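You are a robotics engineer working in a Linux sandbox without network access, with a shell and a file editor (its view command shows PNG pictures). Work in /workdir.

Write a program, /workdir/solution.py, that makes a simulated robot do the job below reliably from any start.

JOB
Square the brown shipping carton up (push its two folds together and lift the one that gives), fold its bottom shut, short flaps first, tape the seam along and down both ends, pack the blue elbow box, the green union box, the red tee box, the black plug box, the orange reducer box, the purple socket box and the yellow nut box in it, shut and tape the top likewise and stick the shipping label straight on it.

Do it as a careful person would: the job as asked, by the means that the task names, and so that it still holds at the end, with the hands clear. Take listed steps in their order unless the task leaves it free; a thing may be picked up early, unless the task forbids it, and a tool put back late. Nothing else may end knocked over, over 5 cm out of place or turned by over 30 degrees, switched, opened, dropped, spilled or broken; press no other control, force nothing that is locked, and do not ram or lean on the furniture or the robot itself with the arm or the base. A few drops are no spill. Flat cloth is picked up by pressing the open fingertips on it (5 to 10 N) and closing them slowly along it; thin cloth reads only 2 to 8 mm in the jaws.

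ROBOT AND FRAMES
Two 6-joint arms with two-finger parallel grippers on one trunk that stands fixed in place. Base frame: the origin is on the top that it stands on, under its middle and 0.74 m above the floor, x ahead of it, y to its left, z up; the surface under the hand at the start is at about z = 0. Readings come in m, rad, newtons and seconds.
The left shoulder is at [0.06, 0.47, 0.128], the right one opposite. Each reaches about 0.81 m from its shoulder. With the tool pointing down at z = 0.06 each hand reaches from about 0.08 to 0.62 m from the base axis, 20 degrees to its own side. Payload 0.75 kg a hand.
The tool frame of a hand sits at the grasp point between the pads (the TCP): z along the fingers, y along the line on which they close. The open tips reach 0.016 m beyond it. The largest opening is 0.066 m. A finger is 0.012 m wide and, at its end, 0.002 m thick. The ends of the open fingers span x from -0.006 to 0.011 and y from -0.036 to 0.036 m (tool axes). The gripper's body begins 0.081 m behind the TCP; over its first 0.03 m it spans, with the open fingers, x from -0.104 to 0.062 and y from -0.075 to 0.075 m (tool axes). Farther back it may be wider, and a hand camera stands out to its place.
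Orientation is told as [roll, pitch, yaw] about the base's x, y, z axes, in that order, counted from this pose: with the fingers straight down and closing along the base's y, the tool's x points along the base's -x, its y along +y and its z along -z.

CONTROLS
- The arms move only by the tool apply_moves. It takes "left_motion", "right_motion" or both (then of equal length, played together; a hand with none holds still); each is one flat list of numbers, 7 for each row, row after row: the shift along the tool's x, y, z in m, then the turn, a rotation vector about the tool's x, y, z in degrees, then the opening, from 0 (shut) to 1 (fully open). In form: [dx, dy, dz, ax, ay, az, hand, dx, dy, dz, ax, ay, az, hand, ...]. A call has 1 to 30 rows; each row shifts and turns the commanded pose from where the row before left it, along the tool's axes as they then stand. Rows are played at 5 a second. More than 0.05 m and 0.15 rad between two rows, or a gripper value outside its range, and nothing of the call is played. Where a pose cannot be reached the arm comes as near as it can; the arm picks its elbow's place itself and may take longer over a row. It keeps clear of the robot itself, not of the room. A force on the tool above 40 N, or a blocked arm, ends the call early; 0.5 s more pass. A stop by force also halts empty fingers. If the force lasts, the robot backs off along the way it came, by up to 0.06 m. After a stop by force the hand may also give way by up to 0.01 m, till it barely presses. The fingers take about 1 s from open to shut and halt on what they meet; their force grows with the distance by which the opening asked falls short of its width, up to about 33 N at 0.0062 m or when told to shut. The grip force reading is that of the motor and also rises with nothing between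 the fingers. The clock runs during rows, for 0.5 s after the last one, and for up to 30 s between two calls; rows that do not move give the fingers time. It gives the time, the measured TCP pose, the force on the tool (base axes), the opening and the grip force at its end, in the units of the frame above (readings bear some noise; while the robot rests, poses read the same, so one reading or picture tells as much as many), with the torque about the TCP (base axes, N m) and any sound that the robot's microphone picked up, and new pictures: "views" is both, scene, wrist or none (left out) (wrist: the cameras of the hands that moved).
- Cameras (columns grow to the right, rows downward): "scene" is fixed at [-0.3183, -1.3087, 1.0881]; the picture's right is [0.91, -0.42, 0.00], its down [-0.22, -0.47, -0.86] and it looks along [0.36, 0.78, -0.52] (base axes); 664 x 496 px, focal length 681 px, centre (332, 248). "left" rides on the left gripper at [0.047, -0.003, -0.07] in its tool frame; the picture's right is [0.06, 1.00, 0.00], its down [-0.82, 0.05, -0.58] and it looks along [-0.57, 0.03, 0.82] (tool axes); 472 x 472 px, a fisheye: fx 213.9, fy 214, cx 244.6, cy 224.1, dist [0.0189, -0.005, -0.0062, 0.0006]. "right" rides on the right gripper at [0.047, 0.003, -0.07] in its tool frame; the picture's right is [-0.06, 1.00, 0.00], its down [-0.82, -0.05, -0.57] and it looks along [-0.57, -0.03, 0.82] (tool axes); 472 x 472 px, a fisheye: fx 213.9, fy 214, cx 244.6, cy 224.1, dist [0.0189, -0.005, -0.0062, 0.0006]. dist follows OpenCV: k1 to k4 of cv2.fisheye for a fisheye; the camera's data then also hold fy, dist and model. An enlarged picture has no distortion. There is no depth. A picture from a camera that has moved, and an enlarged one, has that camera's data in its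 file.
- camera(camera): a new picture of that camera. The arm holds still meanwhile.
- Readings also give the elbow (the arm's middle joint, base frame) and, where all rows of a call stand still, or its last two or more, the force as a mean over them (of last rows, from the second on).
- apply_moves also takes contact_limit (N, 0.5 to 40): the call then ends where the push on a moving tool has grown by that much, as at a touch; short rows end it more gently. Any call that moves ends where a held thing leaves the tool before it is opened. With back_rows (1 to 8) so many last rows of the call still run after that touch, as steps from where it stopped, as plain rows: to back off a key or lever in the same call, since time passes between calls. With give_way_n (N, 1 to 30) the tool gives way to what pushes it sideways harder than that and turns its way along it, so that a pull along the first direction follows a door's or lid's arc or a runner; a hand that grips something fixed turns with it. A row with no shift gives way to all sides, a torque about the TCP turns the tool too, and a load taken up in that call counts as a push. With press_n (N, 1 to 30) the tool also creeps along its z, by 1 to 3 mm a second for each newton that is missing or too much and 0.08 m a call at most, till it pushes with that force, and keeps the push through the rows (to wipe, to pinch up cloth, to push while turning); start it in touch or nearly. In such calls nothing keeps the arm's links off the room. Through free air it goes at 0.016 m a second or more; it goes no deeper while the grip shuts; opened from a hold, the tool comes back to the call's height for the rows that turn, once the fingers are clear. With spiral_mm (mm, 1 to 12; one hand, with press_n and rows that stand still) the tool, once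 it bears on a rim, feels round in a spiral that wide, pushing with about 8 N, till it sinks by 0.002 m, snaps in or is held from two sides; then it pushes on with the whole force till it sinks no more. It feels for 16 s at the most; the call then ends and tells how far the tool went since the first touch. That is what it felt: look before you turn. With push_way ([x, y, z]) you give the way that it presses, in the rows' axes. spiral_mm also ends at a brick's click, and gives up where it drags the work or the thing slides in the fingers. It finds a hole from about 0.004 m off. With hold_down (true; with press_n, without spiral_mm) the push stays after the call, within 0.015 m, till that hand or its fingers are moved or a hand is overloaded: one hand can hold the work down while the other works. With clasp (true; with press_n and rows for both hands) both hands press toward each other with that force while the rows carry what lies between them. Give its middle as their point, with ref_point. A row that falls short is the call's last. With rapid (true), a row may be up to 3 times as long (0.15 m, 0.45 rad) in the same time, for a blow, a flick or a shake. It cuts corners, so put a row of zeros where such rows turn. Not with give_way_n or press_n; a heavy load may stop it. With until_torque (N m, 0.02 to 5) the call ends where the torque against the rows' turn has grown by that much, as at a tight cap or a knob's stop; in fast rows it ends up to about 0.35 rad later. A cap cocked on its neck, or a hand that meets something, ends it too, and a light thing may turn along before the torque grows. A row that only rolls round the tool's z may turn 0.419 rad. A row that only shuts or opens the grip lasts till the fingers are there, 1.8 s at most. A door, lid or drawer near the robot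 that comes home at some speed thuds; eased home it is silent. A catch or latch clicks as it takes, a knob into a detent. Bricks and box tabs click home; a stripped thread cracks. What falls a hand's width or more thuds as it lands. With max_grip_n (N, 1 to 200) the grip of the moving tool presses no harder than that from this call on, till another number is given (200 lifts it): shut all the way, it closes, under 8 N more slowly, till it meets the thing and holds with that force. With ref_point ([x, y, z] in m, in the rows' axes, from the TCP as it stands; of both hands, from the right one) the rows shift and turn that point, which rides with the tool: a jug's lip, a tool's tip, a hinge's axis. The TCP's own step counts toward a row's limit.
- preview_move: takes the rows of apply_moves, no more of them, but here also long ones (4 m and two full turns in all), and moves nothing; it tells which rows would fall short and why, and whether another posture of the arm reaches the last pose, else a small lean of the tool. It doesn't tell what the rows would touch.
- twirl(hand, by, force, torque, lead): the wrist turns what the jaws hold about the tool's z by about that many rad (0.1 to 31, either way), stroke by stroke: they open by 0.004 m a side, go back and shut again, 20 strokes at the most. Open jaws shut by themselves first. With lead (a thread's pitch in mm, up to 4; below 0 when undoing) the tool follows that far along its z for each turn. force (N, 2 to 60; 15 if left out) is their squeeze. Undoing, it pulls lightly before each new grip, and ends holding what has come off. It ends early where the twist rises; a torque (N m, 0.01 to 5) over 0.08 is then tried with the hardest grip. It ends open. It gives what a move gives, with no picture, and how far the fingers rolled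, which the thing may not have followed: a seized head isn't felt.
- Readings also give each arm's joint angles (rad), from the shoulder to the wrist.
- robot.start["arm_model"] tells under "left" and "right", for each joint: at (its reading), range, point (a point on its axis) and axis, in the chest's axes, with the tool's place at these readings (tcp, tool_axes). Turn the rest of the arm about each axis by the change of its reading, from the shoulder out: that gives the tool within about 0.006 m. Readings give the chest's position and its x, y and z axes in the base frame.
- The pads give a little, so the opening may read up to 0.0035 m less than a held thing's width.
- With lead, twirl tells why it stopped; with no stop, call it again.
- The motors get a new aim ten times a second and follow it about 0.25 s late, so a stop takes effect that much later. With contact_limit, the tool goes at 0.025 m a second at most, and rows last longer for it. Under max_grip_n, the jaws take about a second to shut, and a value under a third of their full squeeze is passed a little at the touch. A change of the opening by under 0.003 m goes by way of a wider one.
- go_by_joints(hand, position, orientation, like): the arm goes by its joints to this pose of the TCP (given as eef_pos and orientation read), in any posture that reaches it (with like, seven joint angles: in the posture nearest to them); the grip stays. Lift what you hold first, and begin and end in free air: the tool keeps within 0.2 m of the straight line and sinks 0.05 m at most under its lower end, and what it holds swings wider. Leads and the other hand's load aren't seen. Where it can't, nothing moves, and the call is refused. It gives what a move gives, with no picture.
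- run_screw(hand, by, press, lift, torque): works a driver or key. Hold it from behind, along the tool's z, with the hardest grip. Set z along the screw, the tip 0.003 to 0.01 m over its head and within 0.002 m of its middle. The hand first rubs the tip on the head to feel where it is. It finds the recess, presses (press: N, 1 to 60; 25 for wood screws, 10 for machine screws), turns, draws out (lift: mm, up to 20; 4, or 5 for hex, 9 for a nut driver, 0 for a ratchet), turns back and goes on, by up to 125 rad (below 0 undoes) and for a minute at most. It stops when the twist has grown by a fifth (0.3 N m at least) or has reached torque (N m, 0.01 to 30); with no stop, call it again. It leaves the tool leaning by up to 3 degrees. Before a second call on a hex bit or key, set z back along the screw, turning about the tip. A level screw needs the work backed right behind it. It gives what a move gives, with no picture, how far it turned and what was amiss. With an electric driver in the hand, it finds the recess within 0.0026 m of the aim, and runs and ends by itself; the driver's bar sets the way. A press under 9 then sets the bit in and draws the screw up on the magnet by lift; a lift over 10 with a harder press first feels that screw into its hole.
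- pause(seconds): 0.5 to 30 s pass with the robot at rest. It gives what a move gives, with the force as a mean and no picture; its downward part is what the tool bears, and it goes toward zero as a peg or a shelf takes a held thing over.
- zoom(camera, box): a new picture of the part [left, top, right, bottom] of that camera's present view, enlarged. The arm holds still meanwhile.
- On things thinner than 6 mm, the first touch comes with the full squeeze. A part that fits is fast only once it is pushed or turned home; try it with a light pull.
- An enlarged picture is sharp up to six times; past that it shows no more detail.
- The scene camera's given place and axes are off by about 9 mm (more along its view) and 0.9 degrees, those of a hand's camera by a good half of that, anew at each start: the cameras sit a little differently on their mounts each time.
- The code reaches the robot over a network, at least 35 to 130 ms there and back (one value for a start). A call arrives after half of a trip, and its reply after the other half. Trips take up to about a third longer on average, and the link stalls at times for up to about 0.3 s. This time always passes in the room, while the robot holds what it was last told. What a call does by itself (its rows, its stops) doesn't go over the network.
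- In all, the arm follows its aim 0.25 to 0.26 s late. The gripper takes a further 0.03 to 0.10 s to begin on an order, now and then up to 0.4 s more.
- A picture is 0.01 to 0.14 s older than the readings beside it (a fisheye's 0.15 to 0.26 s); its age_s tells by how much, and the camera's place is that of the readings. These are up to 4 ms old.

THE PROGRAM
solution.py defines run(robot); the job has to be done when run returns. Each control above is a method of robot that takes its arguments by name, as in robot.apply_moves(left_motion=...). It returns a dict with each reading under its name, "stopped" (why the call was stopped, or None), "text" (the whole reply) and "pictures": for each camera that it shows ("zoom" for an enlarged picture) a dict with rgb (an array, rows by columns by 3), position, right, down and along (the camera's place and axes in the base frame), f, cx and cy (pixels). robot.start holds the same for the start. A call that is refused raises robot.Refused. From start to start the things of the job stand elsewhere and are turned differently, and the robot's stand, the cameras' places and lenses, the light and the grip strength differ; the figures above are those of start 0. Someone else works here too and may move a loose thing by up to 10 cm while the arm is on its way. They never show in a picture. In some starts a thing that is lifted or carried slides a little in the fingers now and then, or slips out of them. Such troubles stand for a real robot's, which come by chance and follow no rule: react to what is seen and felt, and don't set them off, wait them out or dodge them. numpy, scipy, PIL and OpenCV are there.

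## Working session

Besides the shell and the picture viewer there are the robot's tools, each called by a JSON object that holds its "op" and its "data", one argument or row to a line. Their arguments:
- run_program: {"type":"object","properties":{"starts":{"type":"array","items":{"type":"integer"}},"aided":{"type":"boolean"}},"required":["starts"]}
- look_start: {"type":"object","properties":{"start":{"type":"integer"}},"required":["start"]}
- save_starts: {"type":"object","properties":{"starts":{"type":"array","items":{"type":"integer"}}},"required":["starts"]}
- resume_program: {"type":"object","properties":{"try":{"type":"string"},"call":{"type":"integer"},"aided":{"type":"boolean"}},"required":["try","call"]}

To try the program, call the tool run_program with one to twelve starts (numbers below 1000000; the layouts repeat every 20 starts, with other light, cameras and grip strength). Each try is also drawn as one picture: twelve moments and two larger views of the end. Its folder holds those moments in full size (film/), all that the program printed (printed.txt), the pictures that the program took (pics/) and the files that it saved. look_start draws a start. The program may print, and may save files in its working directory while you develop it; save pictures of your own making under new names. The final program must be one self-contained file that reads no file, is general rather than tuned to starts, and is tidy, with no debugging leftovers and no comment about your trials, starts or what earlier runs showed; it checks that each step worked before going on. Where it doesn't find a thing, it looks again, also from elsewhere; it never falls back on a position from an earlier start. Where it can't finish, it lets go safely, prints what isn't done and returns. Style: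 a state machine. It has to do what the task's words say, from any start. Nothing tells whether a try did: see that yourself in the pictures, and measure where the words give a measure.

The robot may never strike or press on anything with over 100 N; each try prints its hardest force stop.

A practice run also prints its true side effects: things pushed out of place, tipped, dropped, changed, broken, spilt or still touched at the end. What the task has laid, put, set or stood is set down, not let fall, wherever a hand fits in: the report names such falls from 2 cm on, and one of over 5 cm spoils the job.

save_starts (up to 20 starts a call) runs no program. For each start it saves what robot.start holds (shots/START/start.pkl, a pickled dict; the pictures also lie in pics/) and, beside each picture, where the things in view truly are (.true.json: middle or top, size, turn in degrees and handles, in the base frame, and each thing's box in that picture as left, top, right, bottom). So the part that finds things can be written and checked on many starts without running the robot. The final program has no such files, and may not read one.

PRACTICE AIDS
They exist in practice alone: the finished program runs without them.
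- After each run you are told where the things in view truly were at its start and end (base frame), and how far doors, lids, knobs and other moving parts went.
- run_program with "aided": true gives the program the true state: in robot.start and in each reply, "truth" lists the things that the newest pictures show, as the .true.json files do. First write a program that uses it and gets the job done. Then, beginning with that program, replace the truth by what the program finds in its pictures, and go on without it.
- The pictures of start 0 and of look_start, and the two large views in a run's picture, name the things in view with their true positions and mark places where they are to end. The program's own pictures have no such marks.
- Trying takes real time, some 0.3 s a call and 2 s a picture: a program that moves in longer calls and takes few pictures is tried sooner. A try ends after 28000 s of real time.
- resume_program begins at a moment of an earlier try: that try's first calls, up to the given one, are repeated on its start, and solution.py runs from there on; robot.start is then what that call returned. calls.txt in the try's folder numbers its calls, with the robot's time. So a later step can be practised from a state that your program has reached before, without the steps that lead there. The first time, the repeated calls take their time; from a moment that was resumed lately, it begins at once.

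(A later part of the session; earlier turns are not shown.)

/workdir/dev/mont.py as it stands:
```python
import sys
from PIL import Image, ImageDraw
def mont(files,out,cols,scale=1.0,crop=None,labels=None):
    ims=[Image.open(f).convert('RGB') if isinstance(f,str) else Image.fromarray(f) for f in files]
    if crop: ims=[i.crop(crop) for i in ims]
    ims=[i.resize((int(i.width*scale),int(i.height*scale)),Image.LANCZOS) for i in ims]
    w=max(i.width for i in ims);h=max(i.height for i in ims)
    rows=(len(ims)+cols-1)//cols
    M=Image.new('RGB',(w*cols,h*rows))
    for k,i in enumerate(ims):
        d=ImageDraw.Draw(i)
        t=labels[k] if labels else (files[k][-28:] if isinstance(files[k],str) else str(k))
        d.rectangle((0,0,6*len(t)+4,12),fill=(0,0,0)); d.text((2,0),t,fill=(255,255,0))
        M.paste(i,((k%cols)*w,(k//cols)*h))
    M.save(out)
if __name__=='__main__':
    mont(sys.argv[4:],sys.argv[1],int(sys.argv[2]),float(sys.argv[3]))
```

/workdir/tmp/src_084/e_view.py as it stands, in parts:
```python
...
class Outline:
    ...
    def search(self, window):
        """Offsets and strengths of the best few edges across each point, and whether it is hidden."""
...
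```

```bash
cd /workdir; L=runs/084_start21/looks; python3 dev/mont.py tmp/m1.png 3 1.2 $L/121_s.jpg $L/127_r.jpg $L/127_s.jpg $L/136_l.jpg $L/136_r.jpg $L/136_s.jpg; awk '$1>=122 && $1<=129' runs/084_start21/ft.txt | cut -d' ' -f1,2,4-9,16-18; for d in runs/08[34]_*; do echo "${d#runs/}: $(grep -A4 ' push  *r' $d/log.txt | grep -o 'push *r\[[^]]*\]\|lift *r\[[^]]*\]\|tilt[0-9]* a[0-9]*\|sk[0-9]*' | tr '\n' ' ' | sed 's/  */ /g' | cut -c1-260)"; done
```

```text
122 0 -0.216 0.113 2.395 -0.932 0.894 0.55 -0.1 4.0 13.2
122 1 1.023 0.143 2.356 1.295 0.195 -0.031 -1.2 -8.5 11.0
123 1 1.056 0.178 2.262 0.974 0.208 0.314 -4.2 -11.2 3.8
124 1 1.058 0.195 2.229 0.838 0.229 0.45 -10.5 -33.3 8.8
125 1 1.061 0.113 2.173 0.545 0.347 0.757 -5.9 -24.2 -7.4
128 1 1.061 0.096 2.091 0.415 0.447 0.888 1.3 3.5 4.8
129 0 -0.094 -0.091 2.328 -0.757 1.105 0.384 -1.5 -0.5 -8.2
083_start10: push r[ 9 -7 -1] tilt0 a2 push r[ 17 -17 -4] tilt0 a4 push r[ 19 -19 -4] tilt0 a5 lift r[ 15 -15 2] tilt0 a23 sk23 tilt0 a23 tilt0 a69 
083_start11: push r[ 1 -9 -5] tilt0 a2 lift r[ 3 -8 -3] tilt0 a18 sk18 tilt0 a18 tilt0 a70 
083_start12: push r[ 6 -10 -7] tilt0 a2 push r[ 8 -12 -7] tilt0 a2 lift r[ 10 -11 -4] tilt1 a16 sk17 tilt1 a17 tilt0 a69 
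083_start13: push r[ 7 -10 -2] tilt0 a2 push r[ 11 -16 -4] tilt0 a2 lift r[ 14 -18 -3] tilt7 a2 sk5 tilt7 a2 tilt0 a2 push r[ 7 -11 -3] tilt0 a2 push r[ 10 -16 -4] tilt0 a3 lift r[ 9 -13 0] tilt0 a20 sk20 tilt0 a20 tilt0 a69 
083_start14: push r[ 8 -12 -6] tilt0 a2 lift r[ 11 -12 -2] tilt3 a13 sk15 tilt2 a13 tilt0 a70 
083_start15: push r[-2 -6 -6] tilt0 a2 lift r[-1 -5 -5] tilt0 a18 sk17 tilt0 a18 tilt0 a71 
083_start16: push r[ -2 -10 -8] tilt1 a2 lift r[-2 -8 -5] tilt1 a19 sk18 tilt1 a19 tilt1 a73 
083_start17: push r[-1 -7 -8] tilt0 a2 lift r[-1 -8 -8] tilt6 a2 sk6 tilt6 a2 tilt0 a2 push r[ 0 -7 -8] tilt0 a2 lift r[ 1 -8 -9] tilt6 a2 sk6 tilt6 a2 tilt0 a2 push r[-1 -7 -7] tilt0 a2 lift r[ 0 -4 -4] tilt0 a18 sk18 tilt0 a18 tilt0 a71 
083_start18: push r[ 8 -10 -5] tilt0 a2 lift r[ 11 -10 -2] tilt2 a14 sk15 tilt2 a14 tilt0 a70 
083_start19: push r[ 4 -9 -6] tilt0 a2 push r[ 5 -11 -6] tilt0 a2 lift r[ 4 -8 -3] tilt0 a19 sk19 tilt0 a19 tilt0 a69 
084_start20: push r[ 11 -10 -5] tilt0 a2 push r[ 18 -17 -7] tilt0 a3 push r[ 21 -20 -7] tilt0 a3 lift r[ 18 -15 3] tilt0 a23 sk23 tilt0 a23 tilt0 a68 
084_start21: push r[ 0 -11 -10] tilt0 a2 lift r[ -1 -13 -13] tilt5 a2 sk14 tilt6 a2 
084_start22: push r[ 10 -11 -5] tilt0 a2 push r[ 11 -13 -6] tilt0 a2 lift r[ 10 -10 -1] tilt0 a19 sk19 tilt0 a19 tilt0 a69 
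084_start23: push r[ 3 -8 -5] tilt0 a2 push r[ 5 -11 -7] tilt0 a2 lift r[ 6 -8 -3] tilt0 a20 sk20 tilt0 a20 tilt0 a68 
084_start30: push r[ 7 -8 -4] tilt0 a2 push r[ 14 -18 -7] tilt0 a4 push r[ 16 -20 -8] tilt0 a4 lift r[ 16 -14 2] tilt0 a23 sk23 tilt0 a24 tilt0 a69 
084_start31: push r[ 0 -9 -5] tilt0 a2 lift r[ 1 -7 -3] tilt0 a19 sk19 tilt0 a19 tilt0 a70 
084_start32: push r[ 8 -12 -5] tilt0 a2 push r[ 13 -15 -7] tilt0 a2 lift r[ 14 -11 0] tilt0 a20 sk21 tilt0 a20 tilt0 a70 
084_start33: push r[ 9 -13 -4] tilt0 a3 push r[ 10 -15 -5] tilt0 a3 lift r[ 9 -12 0] tilt0 a20 sk19 tilt0 a20 tilt0 a72 
084_start34: push r[ 10 -14 -8] tilt0 a2 lift r[ 16 -15 -3] tilt7 a2 sk5 tilt7 a2 tilt0 a2 push r[ 10 -13 -8] tilt0 a2 lift r[ 15 -15 -3] tilt7 a2 sk5 tilt7 a2 tilt0 a2 push r[ 11 -14 -7] tilt0 a2 lift r[ 12 -10 0] tilt0 a21 sk21 tilt0 a21 tilt0 a70 
084_start35: push r[-2 -7 -7] tilt0 a2 lift r[-1 -6 -6] tilt0 a18 sk17 tilt0 a18 tilt0 a71 
084_start38: push r[ 8 -11 -6] tilt0 a2 lift r[ 11 -10 -2] tilt1 a16 sk18 tilt0 a19 tilt0 a71 
084_start39: push r[ 3 -9 -5] tilt0 a2 push r[ 4 -12 -6] tilt0 a2 lift r[ 4 -9 -3] tilt0 a19 sk19 tilt0 a19 tilt0 a70 
```

View /workdir/tmp/m1.png

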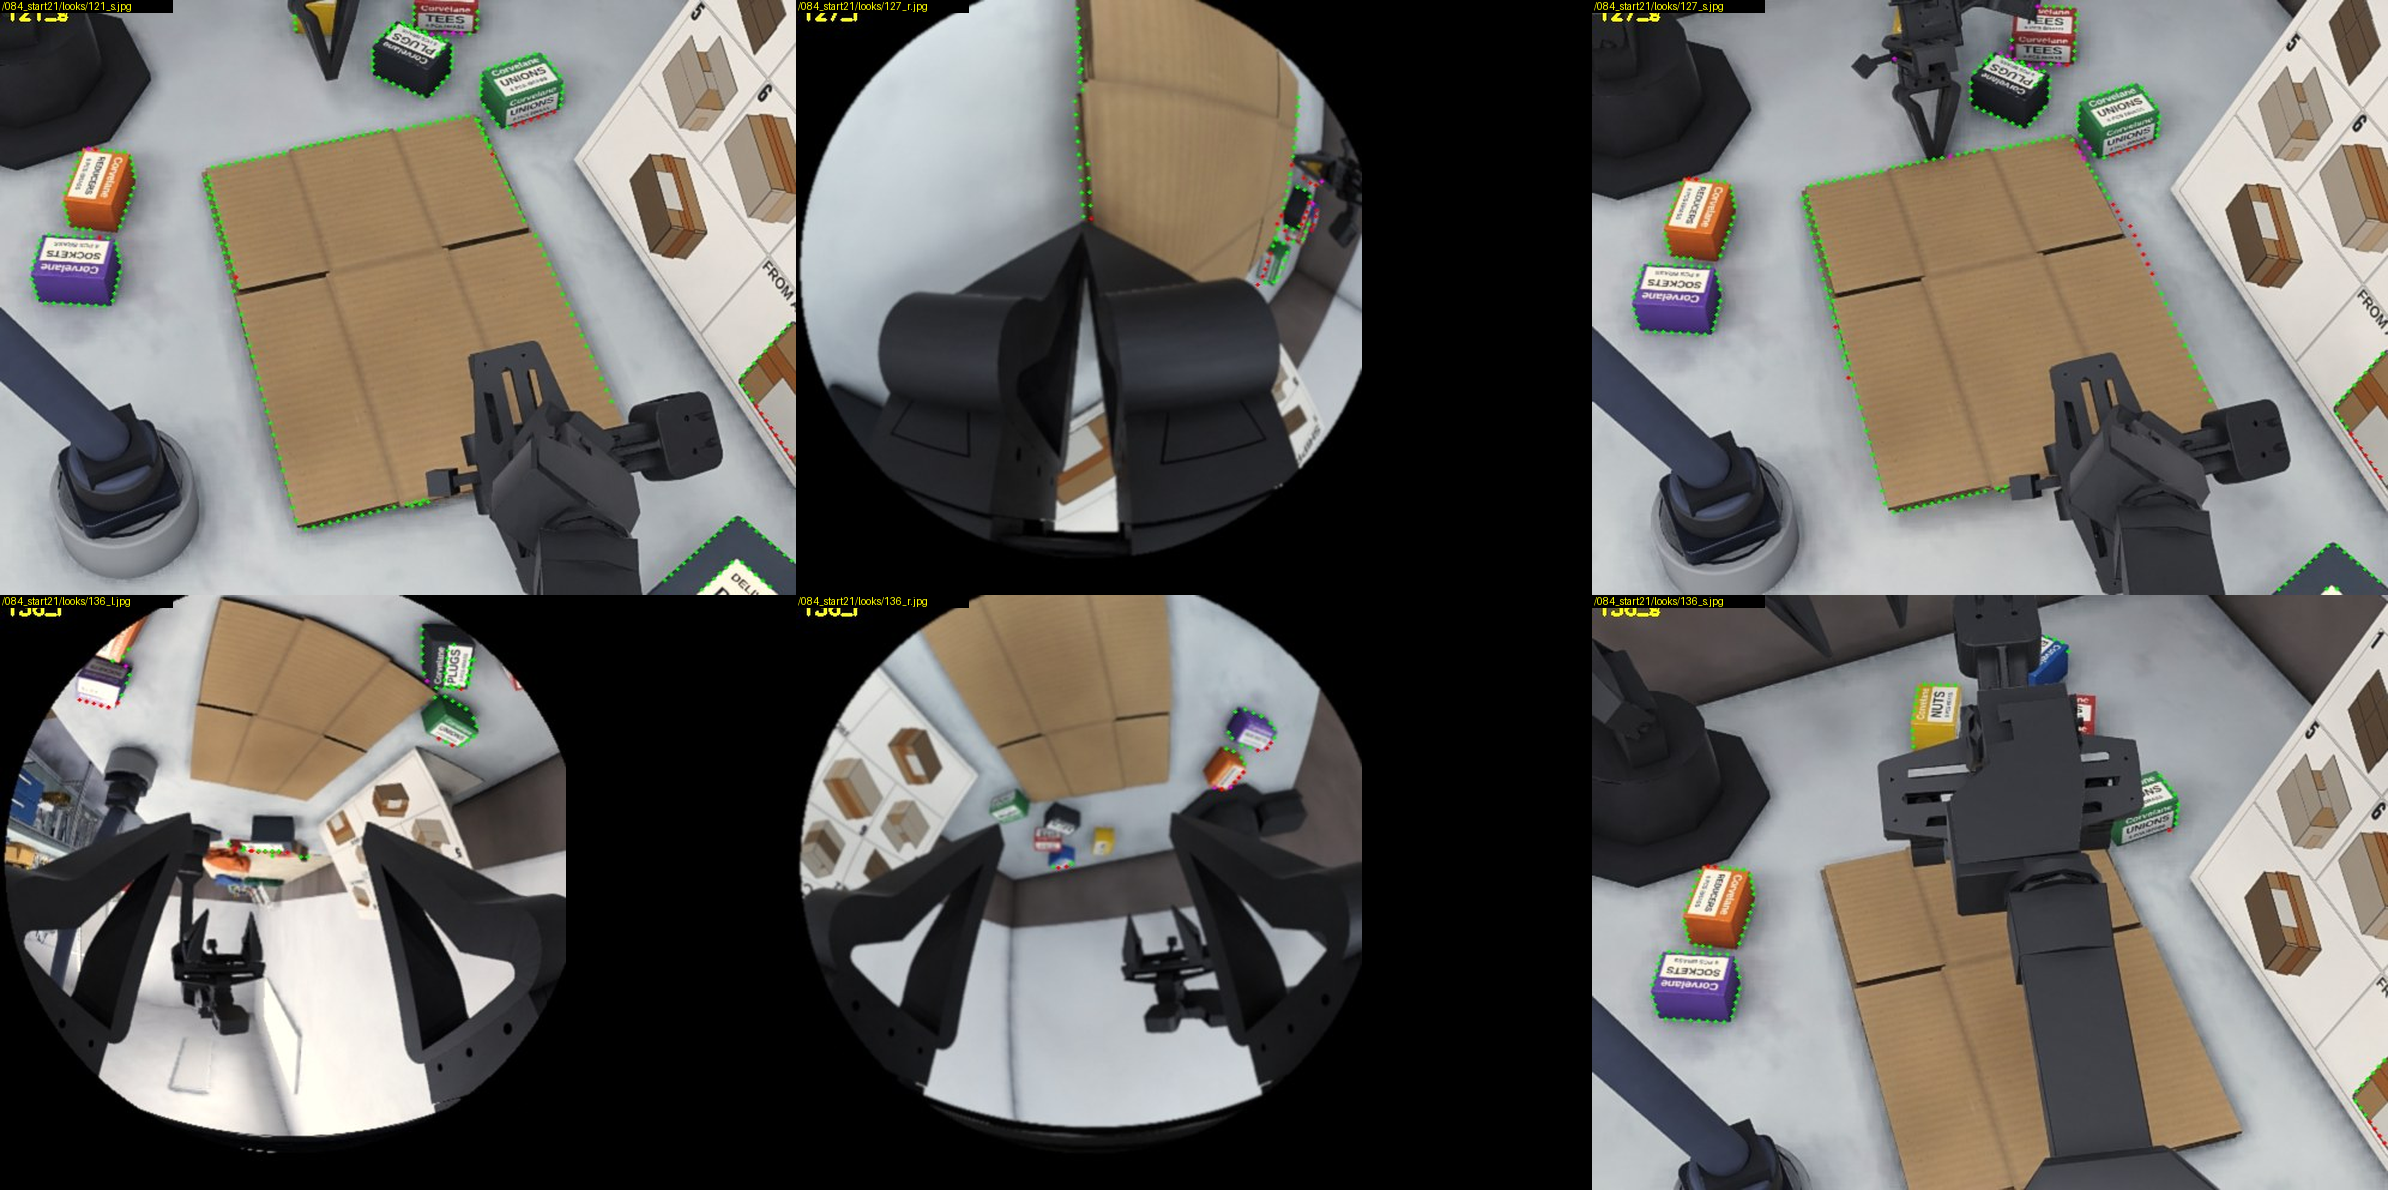

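```bash
cd /workdir; cat src/g_eyes.py src/i_survey.py; sed -n 60,127p src/c_things.py
```

```text
# ---------------------------------------------------------------- finding and following the things

UNMOVED = np.array([0.0003, 0.0003, 0, 0.2 * DEG, 0, 0])
JUST_FOUND = np.array([0.007, 0.007, 0.0004, 7 * DEG, 0.002, 0.002])
IN_PADS = np.array([0.005, 0.0007, 0.005, 0.6 * DEG, 0.6 * DEG, 4 * DEG])
FOLDED_FLAT, FLAT_LEVEL = 2 * DEG, 0.0066
BOX_STANCES = ((BOX_SIZE[2] / 2, 0, 0), (BOX_SIZE[1] / 2, 90 * DEG, 0), (BOX_SIZE[0] / 2, 0, 89.5 * DEG))


def lying_carton(middle, yaw, skew):
    """The state of the carton on its front wall, with the flaps straight."""
    level = CARD + WIDTH / 2 * np.sin(skew)
    return np.r_[middle[:2], level, yaw, 90 * DEG, 0, skew, np.zeros(8)]


def framed_prints(view, height):
    """Middle and direction of the white patches in a black frame that, at this height, are the size of a box's print."""
    found, white = [], view.rgb.min(axis=2)
    for level in (0.45, 0.7):
        _, patches, stats, _ = cv2.connectedComponentsWithStats((white > level).astype(np.uint8), connectivity=4)
        for k in np.flatnonzero((stats[:, cv2.CC_STAT_AREA] > 50) & (stats[:, cv2.CC_STAT_AREA] < 20000)):
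            patch = (patches == k).astype(np.uint8)
            rays = view.rays(cv2.convexHull(cv2.findNonZero(patch))[:, 0])
            if rays[:, 2].max() < -0.3 and view.p[2] > height:
                corners = view.p + rays * (height - view.p[2]) / rays[:, 2:]
                middle, size, angle = cv2.minAreaRect(corners[:, :2].astype(np.float32))
                surround = view.rgb[cv2.dilate(patch, np.ones((5, 5), np.uint8)) > patch]
                if (0.038 < max(size) < 0.066 and 0.015 < min(size) < 0.032 and np.ptp(surround, axis=1).mean() < 0.14
                        and all(norm(middle - other) > 0.006 for other, _ in found)):
                    found.append((np.array(middle), (angle + 90 * (size[0] < size[1])) * DEG))
    return found


class Eyes:
    """Takes pictures and keeps the estimate in step with them."""

    def __init__(self, robot, arms):
        self.robot, self.arms, self.belief = robot, arms, arms.belief
        self.white, self.whole = {}, {}
        self.tumbled, self.unsure, self.doubts = set(), set(), []
        self.stowed, self.floors, self.sealed = [], (0,), False

    def view(self, camera, picture):
        if camera != "scene" and picture.get("model") == "fisheye":
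            self.arms.settle(camera, picture)
        balls = np.vstack([self.arms.balls(h)[:ARM_BALLS - 1 if h == camera else LOAD.start] for h in HANDS])
        view = View(picture, camera, self.belief, balls, self.white.get(camera))
        self.white[camera] = view.white
        self.whole.setdefault(camera, view)
        return view

    def look(self, camera):
        return self.view(camera, self.robot.camera(camera=camera)["pictures"][camera])

    def close_up(self, point, radius, camera="scene"):
        """An enlarged picture of a ball of space."""
        whole = self.whole[camera]
        whole.place()
        half = np.minimum(whole.focal[0] * radius / norm(point - whole.p), whole.size[1] / 2) * whole.size / whole.size[1]
        centre = np.clip(whole.pixels(np.asarray(point, float)), half, whole.size - half)
        box = np.round(np.r_[centre - half, centre + half]).astype(int).tolist()
        return self.view(camera, self.robot.zoom(camera=camera, box=box)["pictures"]["zoom"])

    def study(self, views, fingers=False, guesses=()):
        """Refine the whole estimate. What is not where it should be is searched for in the same pictures."""
        belief = self.belief
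        names = [n for n in belief.things() if n in THINGS or fingers and n.split()[0] in [v.camera for v in views]]
        for name in names:
            if name in THINGS and name != "leaflet":
                belief.loosen(name, UNMOVED)
        before = belief.snapshot()
        match = fit_edges(views, names)
        lost = [n for n in names if match.denies(n) or n == "carton" and (guesses or match.flaws(n))
                or n == "gun" and {0, 1} & set(match.flaws(n))]
        lost = [n for n in lost if n in THINGS and n not in self.stowed]
        maybe_reversed = match.doubts("black") and "black" not in (*lost, *self.stowed, *belief.holder)
        if lost or maybe_reversed:
            belief.restore(before)
            if maybe_reversed:
                self.seek("black", views)
            for name in lost:
                if not (self.seek_carton(views, guesses) if name == "carton" else self.seek(name, views)):
                    names.remove(name)
                    self.unsure.add(name)
            match = fit_edges(views, names) if names else Match()
        self.unsure -= {name for name in names if match.confirms(name)}
        if match.confirms("carton"):
            self.doubts = []
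        return match

    def trial(self, name, state, spread, views, alone=False):
        """How well a thing's outline can be fitted from one starting state; the estimate stays as it is."""
        belief = self.belief
        with belief.supposing():
            if alone:
                belief.cov[:] = 0
            belief.set(name, state, spread)
            match = fit_edges(views, [name], rounds=3)
            fitted = belief[name].copy()
        for view in views:
            view.place()
        seen, matched = match.tally(name)
        unmistakable = name != "black" or match.confirms(name, 1, least=7) or matched > 0.8 * (match.name == name).sum() > 15
        return Trial(matched - 0.8 * (seen - matched), match.confirms(name) and unmistakable, fitted)

    def over_carton(self, point):
        p, R = self.belief.pose("carton")
        return (np.abs((point - p) @ R)[:2] < (LENGTH / 2, WIDTH / 2)).all()

    def glimpses(self, name, view):
        """Whether a box's colour shows where the box should be; the black one has its print instead."""
        p, R = self.belief.pose(name)
        top = p + np.abs(R[2]) @ BOX_SIZE / 2 * Z
        if name == "black":
            return any(norm(middle - p[:2]) < 0.025 for middle, _ in framed_prints(view, top[2]))
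        grid = np.linspace(-0.035, 0.035, 25)
        pixels = view.pixels(top + np.array([[(x, y, 0) for x in grid] for y in grid]))
        return likeness(view.sample(pixels), name).mean() > 0.1

    def guesses(self, name, colours):
        """States in which a thing would explain a patch of its colour."""
        if name in BOXES:
            stances = BOX_STANCES if name in self.tumbled else BOX_STANCES[:1]
            return [[(*p[:2], floor + z, yaw, roll, pitch) for z, roll, pitch in stances for yaw in np.arange(4) * np.pi / 4]
                    for floor in self.floors for p, area in colours.patches(name, floor + 0.022)
                    if 0.0005 < area < 0.007 and self.may_lie(name, p) and (floor == 0 or self.over_carton(p))]
        if name == "carton":
            return [[lying_carton(p, yaw * DEG, FOLDED_FLAT) for yaw in (-120, -90, -60)]
                    for p, area in colours.patches("card", FLAT_LEVEL) if area > 0.008]
        if name == "feeder":
            return [[(*p[:2], FEEDER_SIZE[2] / 2, yaw * DEG, 0, 0) for yaw in (-130, -90, -50)]
                    for p, area in colours.patches("slate", 0.04) if 0.002 < area < 0.03]
        if name == "gun":
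            turns = itertools.product(range(0, 360, 40), (0, 180)) if name in self.tumbled else [(-35, 0), (0, 0), (35, 0)]
            states = [np.array([0, 0, GUN_WIDTH / 2, yaw * DEG, roll * DEG, 0]) for yaw, roll in turns]
            return [[state + np.r_[(p - attitude(state) @ ROLL) * FLAT, 0, 0, 0] for state in states]
                    for p, area in colours.patches("tape", 0.035) if 0.002 < area < 0.016]
        if name == "leaflet":
            return [[(x, y, 0, 0, 0, 30 * DEG) for x in (0.46, 0.54)] for y in (-0.03, 0.04, 0.11)]
        return []

    def by_print(self, view):
        """States in which the black box would explain a white patch; it has no colour to be found by."""
        states = []
        for top in np.add(self.floors, BOX_SIZE[2]):
            for middle, yaw in framed_prints(view, top):
                states += [np.r_[np.r_[middle, top] - turn(2, a) @ PRINT_AT, a, 0, 0] for a in (yaw, yaw + np.pi)]
        if "black" in self.belief:
            states += [self.belief["black"] + a * np.eye(6)[3] for a in (0, np.pi)]
        return [state for state in states if self.may_lie("black", state[:3])]

    def may_lie(self, name, p):
        """A box lies on the bench, in the carton or on a box in it, and not where another one is."""
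        others = [p - self.belief.pose(n)[0] for n in BOXES if n != name and n in self.belief and n not in self.unsure]
        borne = p[2] < 0.05 or self.over_carton(p) and any(norm(away[:2]) < 0.04 for away in others)
        return borne and p[1] > -0.2 and all(norm(away) > 0.03 for away in others)

    def seek(self, name, views):
        """Search each picture for a thing that rests on the bench. Tells whether it was found."""
        belief = self.belief
        if name in belief.holder:
            return self.seek_held(name, views)
        if name not in THINGS:
            return False
        reach = {"carton": 0.09, "feeder": 0.05, "leaflet": 0.045}.get(name, 0.02)
        swing = (8 if name == "leaflet" else 22) * DEG
        spread = np.r_[JUST_FOUND, 0.002, np.full(8, 0.004)] if name == "carton" else JUST_FOUND
        anywhere = name not in belief or name in self.unsure or name in self.tumbled
        trials = []
        for view in views:
            colours = ColourMap(view, name)
            groups = [group for group in self.guesses(name, colours) if anywhere or norm(group[0][:2] - belief[name][:2]) < 0.18]
            found = [best_by_colour([colours], group, reach, swing) for group in groups[:8]]
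            turns = range(0, 360 if name == "black" else 180 if name in BOXES else 1, 45)
            starts = [state + turned * DEG * np.eye(len(state))[3]
                      for state, support, _ in sorted(found, key=lambda f: -f[1] * f[2])[:2]
                      if support > (0.1 if name == "leaflet" else 0.35) for turned in turns]
            if name == "black":
                starts += [state for state in self.by_print(view) if anywhere or norm(state[:2] - belief[name][:2]) < 0.18]
            trials += [(self.trial(name, state, spread, [view], alone=True), view) for state in starts]
        trials = [(trial, view) for trial, view in trials if trial.good]
        if trials:
            best, view = max(trials, key=lambda pair: pair[0].score)
            belief.set(name, best.state, spread)
            belief.tie(name, view.p, view.twists())
        return bool(trials)

    def seek_held(self, name, views):
        """A held thing can pivot about the line between the pads, and slide across it."""
        p, R = self.belief[name][:3].copy(), attitude(self.belief[name])
        for slides in ([0 * Z], [0.012 * Z, 0.024 * Z, 0.014 * X, -0.014 * X, 0.018 * (Z + X), 0.018 * (Z - X)]):
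            starts = [as_state(pivot @ p + slide, pivot @ R) for slide in slides for pivot in turn(1, np.arange(-56, 41, 8) * DEG)]
            best = max((self.trial(name, state, IN_PADS, views) for state in starts), key=lambda t: t.score)
            if best.good:
                self.belief.set(name, best.state, IN_PADS)
                return True
        return False

    def seek_carton(self, views, guesses):
        """Search round the carton's expected state and some others, then for the flaps that do not fit."""
        belief = self.belief
        spread = np.maximum(belief.spread("carton"), np.r_[0.008, 0.008, 0, 4 * DEG, np.zeros(11)])
        starts = [belief["carton"].copy(), *guesses, *self.doubts]
        trials = [self.trial("carton", state, spread, views) for state in starts]
        if not max(trials, key=lambda t: t.score).good:
            maps = [ColourMap(view, "carton") for view in views]
            moved = [best_by_colour(maps, [state], 0.09, 25 * DEG)[0] for state in starts]
            trials += [self.trial("carton", state, spread, views) for state in moved]
        best = max(trials, key=lambda t: t.score)
        before = belief.snapshot()
        belief.set("carton", best.state, spread)
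        if belief["carton"][SKEW] > 45 * DEG and abs(belief["carton"][4]) < 20 * DEG and not self.sealed:
            for flap in (FRONT, BACK, RIGHT, LEFT):
                self.seek_flap(views, flap)
            best = self.trial("carton", belief["carton"].copy(), belief.spread("carton"), views)
        if not best.good:
            belief.restore(before)
        return best.good

    def seek_flap(self, views, flap):
        """Try an upper flap at every angle, and take the best if it is clearly better than the expected one."""
        state = self.belief["carton"]

        def support(angle):
            state[UPPER + flap], total = angle, 0.0
            for view in views:
                outline = Outline(view, ["carton"], only=4 + flap)
                if len(outline.point):
                    offsets, strength, hidden = outline.search(8)
                    near = np.abs(offsets) < 1 + 0.003 * view.focal[0] / outline.dist[:, None]
                    met = ((strength > 0.15) & near).any(axis=1)
                    total += met.sum() - 0.7 * (~met & ~hidden & ~outline.alike).sum()
            return total

        expected = state[UPPER + flap]
        angles = np.r_[expected, np.arange(-70, 96, 5) * DEG]
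        scores = np.array([support(angle) for angle in angles])
        state[UPPER + flap] = expected
        if scores.max() > max(scores[0], 0) + 8:
            self.belief.set("carton", [angles[scores.argmax()]], [4 * DEG], first=UPPER + flap)


Trial = collections.namedtuple("Trial", "score good state")


# ---------------------------------------------------------------- the first look round

WANTED = ("carton", "gun", "feeder", "leaflet", *BOXES)


class Surveying(Handwork):
    """Finds all the things, and learns the arms' reading errors by viewing them from varied postures."""

    def find_missing(self, view):
        for name in WANTED:
            if name not in self.belief or name in self.eyes.unsure:
                self.eyes.seek(name, [view])

    def take_stock(self, camera):
        view = self.eyes.look(camera)
        if "carton" not in self.belief:
            self.eyes.seek("carton", [view])
        over_bench = camera in HANDS and self.belief.tool(camera)[1][2, 2] < -0.85
        if "carton" in self.belief:
            self.eyes.study([view], fingers=over_bench)
        self.find_missing(view)
        return view

    def find_side_wall(self, view):
        """The left elbow may swing out as far as the foot of the wall, where the bright bench ends."""
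        across = np.arange(0.5, 0.76, 0.002)
        pixels = view.pixels(np.array([[(x, y, 0) for y in across] for x in np.linspace(0.2, 0.6, 11)]))
        bright = view.sample(pixels).mean(axis=2) > 0.55
        ends = [np.flatnonzero(row[:-12] & ~np.convolve(row, np.ones(12), "valid")[1:].astype(bool) & shown[12:])
                for row, shown in zip(bright, view.shows(pixels))]
        feet = np.array([across[end[0]] for end in ends if len(end)])
        if len(feet) >= 6 and (np.abs(feet - np.median(feet)) < 0.008).sum() >= 6:
            self.arms.walls[1] = np.median(feet) - 0.002

    def varied_postures(self, hand, target, count):
        """Postures that all show a point and differ as much as possible, in a short order."""
        rng, bearing = self.arms.rng, azimuth_of(target - SHOULDER[hand])
        options = [(0, [vantage(target + rng.uniform(-0.06, 0.06, 3) * FLAT, bearing + rng.uniform(-80, 80),
                                rng.uniform(32, 80), rng.uniform(0.24, 0.32), rng.uniform(-150, 150))]) for _ in range(150)]
        usable = [c.start for c in self.arms.rate(hand, options, Room(self.arms, hand), 2 * len(options)) if c.score > 0.85]
        picked = [self.arms.posture(hand)]
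        weights = np.array([2.5, 2.5, 2, 0.8, 1.3, 0.5])
        for _ in range(min(count, len(usable))):
            picked.append(max(usable, key=lambda q: min(norm(weights * (q - other)) for other in picked)))
        tours = ([picked[0], *order, picked[0]] for order in itertools.permutations(picked[1:]))
        return min(tours, key=lambda tour: np.abs(np.diff(tour, axis=0)).max(axis=1).sum())[1:-1]

    def survey(self):
        arms, belief, eyes = self.arms, self.belief, self.eyes
        for camera in ("scene", *HANDS):
            eyes.view(camera, self.robot.start["pictures"][camera])
        arms.keep_out = [fixture((0.4, 0, 0), (0.7, 1.4, 0.2)), fixture((0.58, 0.03, 0.15), (0.2, 0.6, 0.3))]
        self.open_to(dict.fromkeys(HANDS, FULL_OPENING))
        self.rest(*HANDS)
        self.find_missing(eyes.close_up(BENCH_MIDDLE, 0.45))
        for hand in HANDS:
            for attempt in range(4):
                middle = belief["carton"][:3] * FLAT if "carton" in belief else BENCH_MIDDLE
                self.face(middle + 0.06 * SIDE[hand] * Y, [hand], attempt, pitch=75)
                self.take_stock(hand)
                if "carton" in belief and "carton" not in eyes.unsure:
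                    break
            else:
                raise Trouble("the carton is not to be seen")
            for q in self.varied_postures(hand, belief["carton"][:3] * FLAT, 5):
                try:
                    arms.travel(**{hand: q})
                except NoPath:
                    continue
                self.take_stock(hand)
            for x, y in ((0.1, 0.26), (0.25, 0.36), (0.44, 0.33))[hand == "right":]:
                self.face(np.array([x, y * SIDE[hand], 0]), [hand], pitch=75)
                view = self.take_stock(hand)
                if hand == "left":
                    self.find_side_wall(view)
            self.rest(hand)
        eyes.study([eyes.close_up(BENCH_MIDDLE, 0.4)])
        for name in WANTED:
            if name not in belief and not self.search(name) and name != "leaflet":
                raise Trouble(f"the {name} is not to be seen")
        arms.keep_out = [] if "leaflet" in belief else arms.keep_out[1:]


    def __init__(self, *parts):
        self.solids = [solid for solid, _ in parts]
        self.places = np.array([place for _, place in parts], float)

    def place(self, state):
        R = attitude(state)
        return np.repeat(R[None], len(self.solids), axis=0), state[:3] + self.places @ R.T


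LENGTH, WIDTH, CARD, FLAP = 0.22, 0.15, 0.004, 0.075
LONG_HINGE, SHORT_HINGE = 0.0507, 0.047
SKEW, UPPER, LOWER = 6, 7, 11
FRONT, RIGHT, BACK, LEFT = range(4)
ON_FLAPS, ON_BOTTOM, CARTON_FLOOR = LONG_HINGE + FLAP, LONG_HINGE + CARD / 2, 2 * CARD


class Carton:
    """Four hinged walls and eight flaps.

    The state goes on with the angle between the front and the end walls, and the folds of the
    upper and the lower flaps (inward is positive) in the order front, right, back, left.
    The carton's x runs along the seam and its z toward the upper flaps.
    """

    def __init__(self):
        self.hinges = np.array([LONG_HINGE, SHORT_HINGE] * 2)
        walls = [cuboid(span, CARD, 2 * h, "card") for span, h in zip([LENGTH, WIDTH] * 2, self.hinges)]
        flaps = [cuboid(span, CARD, FLAP, "card") for span in [LENGTH, WIDTH - 0.006] * 2]
        self.solids = walls + flaps + flaps

    @staticmethod
    def folds(skew):
        across = WIDTH / 2 * np.array([np.cos(skew), np.sin(skew), 0])
        return np.array([i * LENGTH / 2 * X + j * across for i, j in ((-1, -1), (1, -1), (1, 1), (-1, 1))])

    def place(self, state):
        folds = self.folds(state[SKEW])
        following = folds[[1, 2, 3, 0]]
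        along = unit(following - folds)
        inward = np.column_stack([-along[:, 1], along[:, 0], np.zeros(4)])
        middles = (folds + following) / 2 - CARD / 2 * inward
        axes, centres = [np.stack([along, inward, np.tile(Z, (4, 1))], axis=2)], [middles]
        for first, up in ((UPPER, 1), (LOWER, -1)):
            c, s = np.cos(state[first:first + 4, None]), np.sin(state[first:first + 4, None])
            outward = c * up * Z + s * inward
            axes.append(np.stack([up * along, c * inward - s * up * Z, outward], axis=2))
            centres.append(middles + up * self.hinges[:, None] * Z + FLAP / 2 * outward)
        R = attitude(state)
        return R @ np.concatenate(axes), state[:3] + np.concatenate(centres) @ R.T


class Fingers:
    """A hand's two fingers in its tool frame; the state is the opening."""

    def __init__(self):
        self.solids = []
        for side in (1, -1):
            root, middle, end = ((x0, x1, *sorted((-0.001 * side, y * side))) for x0, x1, y in
                                 ((-0.022, 0.03, 0.055), (-0.008, 0.016, 0.021), (-0.0005, 0.009, 0.001)))
            front = Solid(rectangle(*middle, -0.02), rectangle(*end, 0.02), "black")
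            rear = Solid(rectangle(*root, -0.025), rectangle(*middle, 0.025), "black")
            front.drawn[4:8] = rear.drawn[:] = False
            self.solids += [front, rear]

    @staticmethod
    def place(state):
        y = state[0] / 2 + 0.001
        return np.array([np.eye(3)] * 4), np.array([(0, s * y, TIP - back) for s in (1, -1) for back in (0.02, 0.065)])
```

```bash
cd /workdir; cat > tmp/strokes.py <<'E'
import glob,re,sys
for d in sorted(glob.glob('/workdir/runs/%s_*'%(sys.argv[1]))):
    rows=[];cur=None
    for l in open(d+'/log.txt'):
        m=re.search(r' (\w+) +roller\[([^\]]*)\] rot\[([^\]]*)\]',l)
        if 'heard' in l and cur is not None and 'snap' in l: cur['snap']='S@'+last
        if not m: continue
        st=m[1]; p=[int(x) for x in m[2].split()]; r=[int(x) for x in m[3].split()]; last=st
        if st=='hold': cur={}; rows.append(cur); cur['yaw']=re.search(r'yaw(-?\d+)',l)[1]
        if cur is not None: cur[st]=(p,r)
    for c in rows:
        print(d[-11:],c['yaw'],' '.join(f"{k[:3]}{c[k][0][1]:3d}/{c[k][1][0]:2d}/{c[k][1][2]:2d}" for k in ('lower','stick','climb','edge','along','over','tilt','meet','down') if k in c), c['down'][0][2] if 'down' in c else '',c.get('snap',''))
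E
python3 tmp/strokes.py 083; python3 tmp/strokes.py 084
```

```text
083_start10 -48 low -2/ 0/ 0 sti -1/ 0/-2 cli  7/ 2/ 0 edg  3/ 4/ 0 alo -1/ 3/ 0 ove -3/ 2/ 0 til -6/-1/ 1 mee -6/ 0/ 1 dow -8/-1/ 1 -42 S@off
083_start11 -42 low -1/ 0/-1 sti  3/ 0/-3 cli 13/ 3/ 0 edg 11/ 6/-1 alo 13/ 6/ 0 ove 10/ 4/-1 til  6/ 0/ 1 mee  7/ 1/ 1 dow  9/ 1/ 7 -48 S@off
083_start12 -44 low  1/ 0/ 1 sti  4/ 1/-2 cli 13/ 3/ 0 edg  8/ 5/ 0 alo  4/ 4/ 0 ove  2/ 3/ 1 til -2/-1/ 1 mee -3/ 0/ 2 dow -2/ 0/ 6 -50 S@off
083_start14 -45 low  1/ 0/-1 sti  2/ 0/-2 cli 10/ 2/ 0 edg  7/ 4/-1 alo  4/ 3/ 0 ove -2/ 1/ 0 til -1/-2/ 1 mee  0/-1/ 1 dow -1/-1/ 5 -43 S@off
083_start14 -49 low  1/ 0/ 1 sti 35/ 8/-13 cli 25/ 7/ 1 edg 27/10/-1 alo 28/10/-1 ove 28/10/ 0 til 21/ 5/ 3 mee 31/ 7/ 8 dow 30/ 8/13 -46 S@aside
083_start15 -45 low  1/ 0/ 1 sti -1/ 0/-1 cli  9/ 2/ 0 edg  2/ 3/ 0 alo  2/ 3/-1 ove -2/ 1/-1 til -1/-1/ 0 mee  0/-1/ 0 dow -5/-1/ 0 -39 S@off
083_start16 -38 low  2/ 0/ 1 sti  0/ 0/-1 cli  9/ 2/ 0 edg  2/ 4/ 0 alo  5/ 4/ 0 ove  1/ 2/ 0 til  4/ 1/ 2 mee  2/ 0/ 2 dow  0/ 1/ 2 -38 S@off
083_start16 -41 low  1/ 0/ 0 sti  2/ 0/-2 cli  9/ 2/ 0 edg  7/ 4/ 0 alo  9/ 4/-1 ove  5/ 3/-1 til  5/ 1/ 2 mee  2/ 1/ 1 dow  0/ 1/ 4 -36 S@off
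083_start17 -45 low -3/-1/ 1 sti  0/ 0/-3 cli 14/ 3/ 0 edg 10/ 5/ 0 alo  9/ 4/-1 ove 11/ 4/-1 til 11/ 1/ 1 mee  8/ 1/ 1 dow  9/ 2/ 2 -37 S@off
083_start17 -46 low  1/ 1/ 1 sti  1/ 1/-2 cli 12/ 4/ 0 edg 14/ 7/ 0 alo 14/ 6/ 0 ove  8/ 5/ 0 til  5/ 2/ 1 mee  5/ 2/ 2 dow  2/ 2/ 4 -44 S@off
083_start18 -44 low  1/ 0/ 0 sti  2/ 0/-2 cli 10/ 2/ 0 edg  6/ 4/ 0 alo  5/ 3/ 0 ove  1/ 2/ 0 til  1/-1/ 1 mee -1/-1/ 1 dow -5/-1/ 0 -41 S@off
083_start19 -39 low  3/ 0/ 1 sti  3/ 0/-2 cli 11/ 2/ 0 edg  5/ 4/ 1 alo  9/ 4/ 1 ove  6/ 3/-1 til  6/ 0/ 1 mee  5/ 1/ 1 dow  1/ 0/ 0 -35 S@off
084_start20 -36 low  1/ 0/ 1 sti  2/ 0/ 0 cli  5/ 1/ 2 edg -4/ 4/-1 alo -2/ 3/-1 ove -3/ 2/ 0 til -1/-2/ 0 mee -2/-1/ 0 dow -3/-1/ 0 -39 S@off
084_start20 -50 low -1/ 0/ 2 sti  2/ 0/ 0 cli 11/ 3/ 2 edg  4/ 5/-1 alo -2/ 4/-1 ove -6/ 3/ 0 til -4/-1/ 1 mee -3/ 0/ 2 dow -4/ 1/ 3 -39 S@off
084_start22 -40 low  0/-1/ 2 sti  3/ 0/ 0 cli 11/ 2/ 2 edg -1/ 5/ 0 alo -1/ 4/ 0 ove -4/ 3/ 0 til -7/-2/ 1 mee -9/-2/ 1 dow-10/-2/ 1 -42 S@off
084_start22 -45 low -1/ 0/ 2 sti  2/ 0/ 1 cli  8/ 2/ 3 edg  0/ 4/ 1 alo -5/ 4/ 1 ove-10/ 4/ 2 til-13/-2/ 2 mee-10/-1/ 3 dow-15/ 0/ 4 -43 S@off
084_start23 -54 low  2/ 0/ 3 sti  5/ 1/ 0 cli  8/ 2/ 2 edg -1/ 4/ 0 alo -4/ 3/ 0 ove -7/ 2/-1 til -1/ 0/ 1 mee -4/-1/ 1 dow -4/ 0/ 2 -39 S@off
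084_start23 -63 low -2/ 1/ 2 sti  2/ 1/ 0 cli  6/ 3/ 2 edg -4/ 4/ 0 alo -6/ 4/ 0 ove -9/ 3/ 0 til -4/ 1/ 1  S@tilt
084_start30 -46 low  1/ 0/ 3 sti  3/ 1/ 0 cli 10/ 3/ 1 edg -2/ 5/-1 alo  2/ 5/-1 ove -2/ 3/ 0 til -2/-1/ 0 mee -2/-1/ 1 dow -3/-1/ 0 -42 S@off
084_start30 -49 low -4/ 0/ 2 sti -2/ 0/ 0 cli  7/ 2/ 2 edg -1/ 4/ 0 alo -4/ 4/ 0 ove -7/ 3/ 0 til -3/ 0/ 1 mee -5/ 0/ 1 dow -5/ 1/ 2 -35 S@off
084_start31 -37 low -1/ 0/ 2 sti  3/ 1/-1 cli  8/ 2/ 2 edg -3/ 5/-1 alo -1/ 4/ 0 ove -2/ 3/-1 til -1/-1/-1 mee -1/-1/ 0 dow -2/-1/ 3 -45 S@off
084_start31 -49 low  0/ 0/ 1 sti 24/ 5/-10 cli 21/ 6/ 1 edg 13/ 8/-1 alo 12/ 8/ 0 ove  8/ 6/ 0 til  5/ 1/ 1 mee  6/ 2/ 2 dow  5/ 2/ 5 -46 S@off
084_start31 -49 low -1/ 0/ 2 sti -4/-1/ 4 cli 19/ 5/ 3 edg 14/ 9/ 0 alo 14/ 8/-1 ove  8/ 6/ 1 til  7/ 1/ 1 mee  5/ 2/ 1 dow  5/ 2/ 5 -50 S@off
084_start32 -35 low  3/-1/ 2 sti  7/ 0/ 0 cli 13/ 1/ 2 edg  1/ 3/ 1 alo  4/ 4/-1 ove  2/ 2/ 1 til  4/ 0/ 2 mee  1/-1/ 2 dow  2/ 0/ 2 -31 S@off
084_start32 -55 low  2/ 0/ 3 sti  6/ 1/-1 cli 22/ 6/ 1 edg 15/ 8/ 0 alo 12/ 8/-1 ove  6/ 6/ 0 til  7/ 3/ 3  S@tilt
084_start33 -47 low -1/ 0/ 2 sti  5/ 1/ 0 cli 12/ 3/ 1 edg  2/ 5/-1 alo  1/ 4/ 0 ove  1/ 3/ 0 til  9/ 1/ 1 mee  7/ 0/ 1 dow  6/ 1/ 2 -33 S@off
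084_start33 -50 low  1/ 1/ 2 sti  7/ 2/ 0 cli 23/ 7/ 1 edg 12/ 8/ 0 alo 11/ 8/-1 ove  7/ 6/ 0 til 16/ 5/ 1 mee 13/ 4/ 2 dow 13/ 5/ 4 -33 S@off
084_start34 -42 low -2/-1/ 2 sti  1/-1/ 0 cli  6/ 1/ 2 edg -6/ 3/ 0 alo -5/ 2/ 0 ove -9/ 1/ 0 til -7/-3/ 1 mee -6/-2/ 0 dow -8/-2/ 0 -41 S@off
084_start34 -50 low -2/-1/ 3 sti  7/ 1/ 0 cli 15/ 3/ 2 edg  7/ 5/ 0 alo  4/ 5/-1 ove  1/ 3/ 1 til  1/ 0/ 3 mee  2/ 0/ 2 dow  0/ 1/ 3 -39 S@off
084_start35 -42 low -2/-1/ 3 sti  1/ 0/ 0 cli  6/ 1/ 2 edg -7/ 3/ 0 alo -2/ 3/ 0 ove -4/ 1/-1 til -1/-2/ 0 mee -2/-2/ 0 dow -3/-2/ 1 -40 S@off
084_start38 -43 low  4/ 0/ 2 sti  8/ 2/-1 cli 11/ 2/ 1 edg  0/ 5/-1 alo  1/ 4/-1 ove -1/ 3/-1 til -3/-2/ 1 mee -5/-1/ 0 dow -7/-2/ 5 -49 S@off
084_start38 -49 low 27/ 7/ 3 sti 28/ 8/-4  
084_start38 -49 low 29/ 8/ 3 sti 28/ 8/-4  
084_start38 -49 low 29/ 8/ 2 sti 27/ 8/-4  
084_start38 -49 low 27/ 8/ 2 sti 26/ 8/-4  
084_start39 -41 low  3/ 0/ 2 sti  2/ 0/ 1 cli  9/ 2/ 1 edg -4/ 4/ 1 alo -4/ 3/-1 ove-10/ 1/ 0 til-12/-4/ 1 mee-12/-3/ 0 dow-14/-3/ 0 -42 S@off
084_start39 -56 low -2/ 0/ 3 sti  4/ 1/ 0 cli 23/ 7/ 1 edg 16/ 9/ 0 alo 15/10/-1 ove 27/13/ 1 til 25/ 9/ 4  S@aside
```

```bash
cd /workdir; sed -n 1,36p src/z_dev.py; sed -n 129,197p src/z_dev.py; cat dev/ed.py mk.sh build.sh; ls runs/084_start38/ | grep tape
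```

```text
# ================================================================ development hooks (not in the final program)
import json, os, pickle, re, time, traceback, copyreg
from scipy.optimize import least_squares
np.set_printoptions(precision=3, suppress=True, linewidth=250)
PRE = 'brown shipping carton'


class Spy:
    def __init__(s, robot):
        s.r = robot; s.start = robot.start; s.Refused = robot.Refused; s.truth = {}; s.base = 0; s.t = robot.start.get('time_s', 0); s.n = 0; s.note(robot.start); s.pics = 0
    def note(s, r):
        for t in r.get('truth') or []: s.truth[t['name']] = dict(t, n=s.n)
        s.t = r.get('time_s', s.t)
    def __getattr__(s, k):
        f = getattr(s.r, k)
        def g(**a):
            s.n += 1
            try: r = f(**a)
            except s.Refused as e: say('REFUSED', k, str(e)[:200]); raise
            if k == 'apply_moves' and D.job and type(s.r).__name__ != 'Mock':
                with open('ft.txt', 'a') as ft:
                    for h in HANDS:
                        if h + '_motion' in a: print(s.n, int(h == 'right'), D.job.belief.load[h], *read_joints(r, h), *D.job.arms.way[h].round(2), *r[h + '_contact_force'], *r[h + '_ft_torque'], file=ft)
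            s.note(r); s.pics += k in ('camera', 'zoom')
            extra = [l for l in (r.get('text') or '').split('\n') if l and not l.startswith(('left', 'right', 'chest', 'time', 'stops so far', 'hardest press'))] if k not in ('camera', 'zoom') else []
            if r.get('stopped') or extra: say('   ', k, 'STOP' if r.get('stopped') else '', r.get('stopped') or '', ' / '.join(extra)[:260])
            return r
        return g


class D:
    spy = job = log = None; cfg = {}; looks = 0; start = 0


def after_follow(a, r, ctx, *args, **k):
    hs = [h for h in HANDS if h in k]
    say('  ', getattr(D, 'stage', ''), roller_text(), ' '.join('%s%s w%.0f' % (h[0], mm(a.held_back(h)), a.width(h) * 1000) for h in hs), carton_truth(D.spy.n) if D.cfg.get('truth') else '')


def script_run(self, *names, _run=Script.run, **k):
    for n in names:
        D.stage = n; _run(self, n, **k); D.stage = ''
        if n in D.cfg.get('snap', ()): snap(n)


def snap(tag, camera='scene', at=None, radius=0.22):
    e = D.job.eyes; v = e.close_up(D.job.belief.pose('carton')[0] + 0.03 * Z if at is None else at, radius, camera); os.makedirs('looks', exist_ok=True)
    draw(v, None, 'looks/%03d_%s.jpg' % (D.spy.n, tag.replace(' ', '_'))); say('      snap', tag, carton_truth(D.spy.n))


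def job_step(self, _step=Job.step):
    say('=====', self.state, 'cpu %.0f pics %d real %.0f' % (time.process_time(), D.spy.pics, time.time() - D.t0))
    if self.state in D.cfg.get('stop', ()): self.state = 'done'; return
    _step(self)
    checkpoint(self)


def checkpoint(job):
    own = lambda o: {k: v for k, v in o.__dict__.items() if k not in ('robot', 'belief', 'arms', 'eyes', 'whole', 'keep_out')}
    whole = {c: (v.packed, v.white) for c, v in job.eyes.whole.items()}
    pickle.dump((D.spy.n, D.spy.t, own(job), own(job.arms), own(job.eyes), job.belief.__dict__, whole), open('ck_%03d_%s.pkl' % (D.spy.n, job.state), 'wb'))


def migrate(job):
    b = job.belief
    if len(b['label']) == 6: del b.slot['label']; b.set('label', np.zeros(9), np.zeros(9)); b.absent.add('label')
    job.open_steps = [s + ' straight and flat' * (s == 'stick the label on') for s in job.open_steps]
    if job.eyes.sealed: b['carton'][7:11] = 89.5 * DEG; job.eyes.doubts = []


def unpack(p): return dict(p, rgb=cv2.imdecode(p['rgb'], 1))


def run(robot):
    m = re.search(r'start(\d+)', os.getcwd()); D.start = int(m.group(1)) if m else getattr(robot, 'number', 0); D.t0 = time.time()
    D.cfg = json.load(open('/workdir/tmp/cfg.json')); D.log = open('log.txt', 'w'); D.spy = spy = Spy(robot)
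    if not hasattr(D, 'wrapped'):
        D.wrapped = 1
        if type(robot).__name__ != 'Mock': wrap_method(Eyes, 'study', after_study, before_study); wrap_method(Eyes, 'view', after_view)
        wrap_method(Eyes, 'seek', lambda e, r, c, n, v: r and say('   found', n, mm(e.belief[n][:3]), (e.belief[n][3:6] / DEG).round()))
        wrap_method(Arms, 'follow', after_follow)
        wrap_method(Labelling, 'label_faults', lambda j, r, *a: say('   label', np.round(r, 4), j.belief['label'], D.spy.truth.get('shipping label')))
        wrap_method(Taping, 'tape_cover', lambda j, r, *a: say('   cover', np.round(r, 2)))
        wrap_method(Handwork, 'go', before=lambda j, ch: say('  go', ' '.join('%s %.2f %s q%s' % (h[0], c.score, str([np.round(x, 2).tolist() if isinstance(x, (float, np.ndarray)) else x for x in c.option[2]]) if len(c.option) > 2 else '', c.start.round(1)) for h, c in ch.items())))
        wrap_method(Job, 'after', before=lambda j, t: say('TROUBLE', ' < '.join('%s:%d' % (f.name, f.lineno) for f in traceback.extract_tb(__import__('sys').exc_info()[2])[::-1] if f.name not in ('g', 'step')), '::', __import__('sys').exc_info()[1]))
        wrap_method(Surveying, 'find_side_wall', lambda j, *a: say('   wall', j.arms.walls))
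        wrap_method(Turning, 'choose_place', lambda j, r, c, jobs, up, *a: say('   place', jobs, r, [float(round(j.ease(x, r, up), 2)) for x in jobs], '%.1fs' % (time.process_time() - c)), lambda *a: time.process_time())
        wrap_method(Squaring, 'flat_place', lambda j, r, c: say('   flat place', place_of(j.belief['carton']), r))
        Script.run = script_run; Job.step = job_step
        exec(open('/workdir/dev/extra.py').read(), globals())
    resumed = robot.start.get('time_s', 1) > 0
    if resumed:
        spy.n, spy.t, j, a, e, b, whole = pickle.load(open('/workdir/tmp/resume_%d.pkl' % D.start, 'rb')); spy.start = a['reply']
    D.job = job = Job(spy)
    if resumed:
        job.__dict__.update(j); job.arms.__dict__.update(a); job.eyes.__dict__.update(e); job.belief.__dict__.update(b); migrate(job); job.failures.clear(); job.rounds = collections.Counter(); job.eyes.__dict__.setdefault('sealed', False); job.eyes.stowed = job.packed
        for c, (p, w) in whole.items():
            v = job.eyes.whole[c] = View(unpack(p), c, job.belief, np.zeros((0, 4)), w); v.packed = p
            if c != 'scene': v.in_tool = CAMERA_AXES[c]
        job.state = D.cfg.get('state', job.state)
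    try: job.run()
    except Exception as x: say('CRASH', repr(x)[:200], ' < '.join('%s:%s:%d' % (os.path.basename(f.filename)[:3], f.name, f.lineno) for f in traceback.extract_tb(x.__traceback__)[::-1])); print('CRASH', repr(x)[:200])
    say('END cpu %.0f pics %d real %.0f' % (time.process_time(), spy.pics, time.time() - D.t0), dict(job.failures))
def sub(f,a,b,n=1):
    f='/workdir/'+(f if '/' in f else 'src/'+f+'.py'); s=open(f).read(); assert a in s,(f,a[:60]); open(f,'w').write(s.replace(a,b,n))
#!/bin/bash
# mk.sh tries : dev build with fewer tries
cd /workdir; ./build.sh dev >/dev/null; sed -i "s/TRIES = [0-9]*/TRIES = ${1:-2}/" solution.py; date
#!/bin/bash
# build.sh [dev]
cd /workdir
if [ "$1" = dev ]; then (echo "import os; os.environ['OPENBLAS_NUM_THREADS']='1'"; cat src/[a-z]_*.py) > solution.py; else cat src/[a-y]_*.py > solution.py; fi
python3 -m py_compile solution.py && wc -l solution.py
ck_260_tape.pkl
ck_296_check_tape.pkl
ck_530_tape.pkl
ck_580_tape.pkl
ck_629_tape.pkl
ck_674_tape.pkl
```

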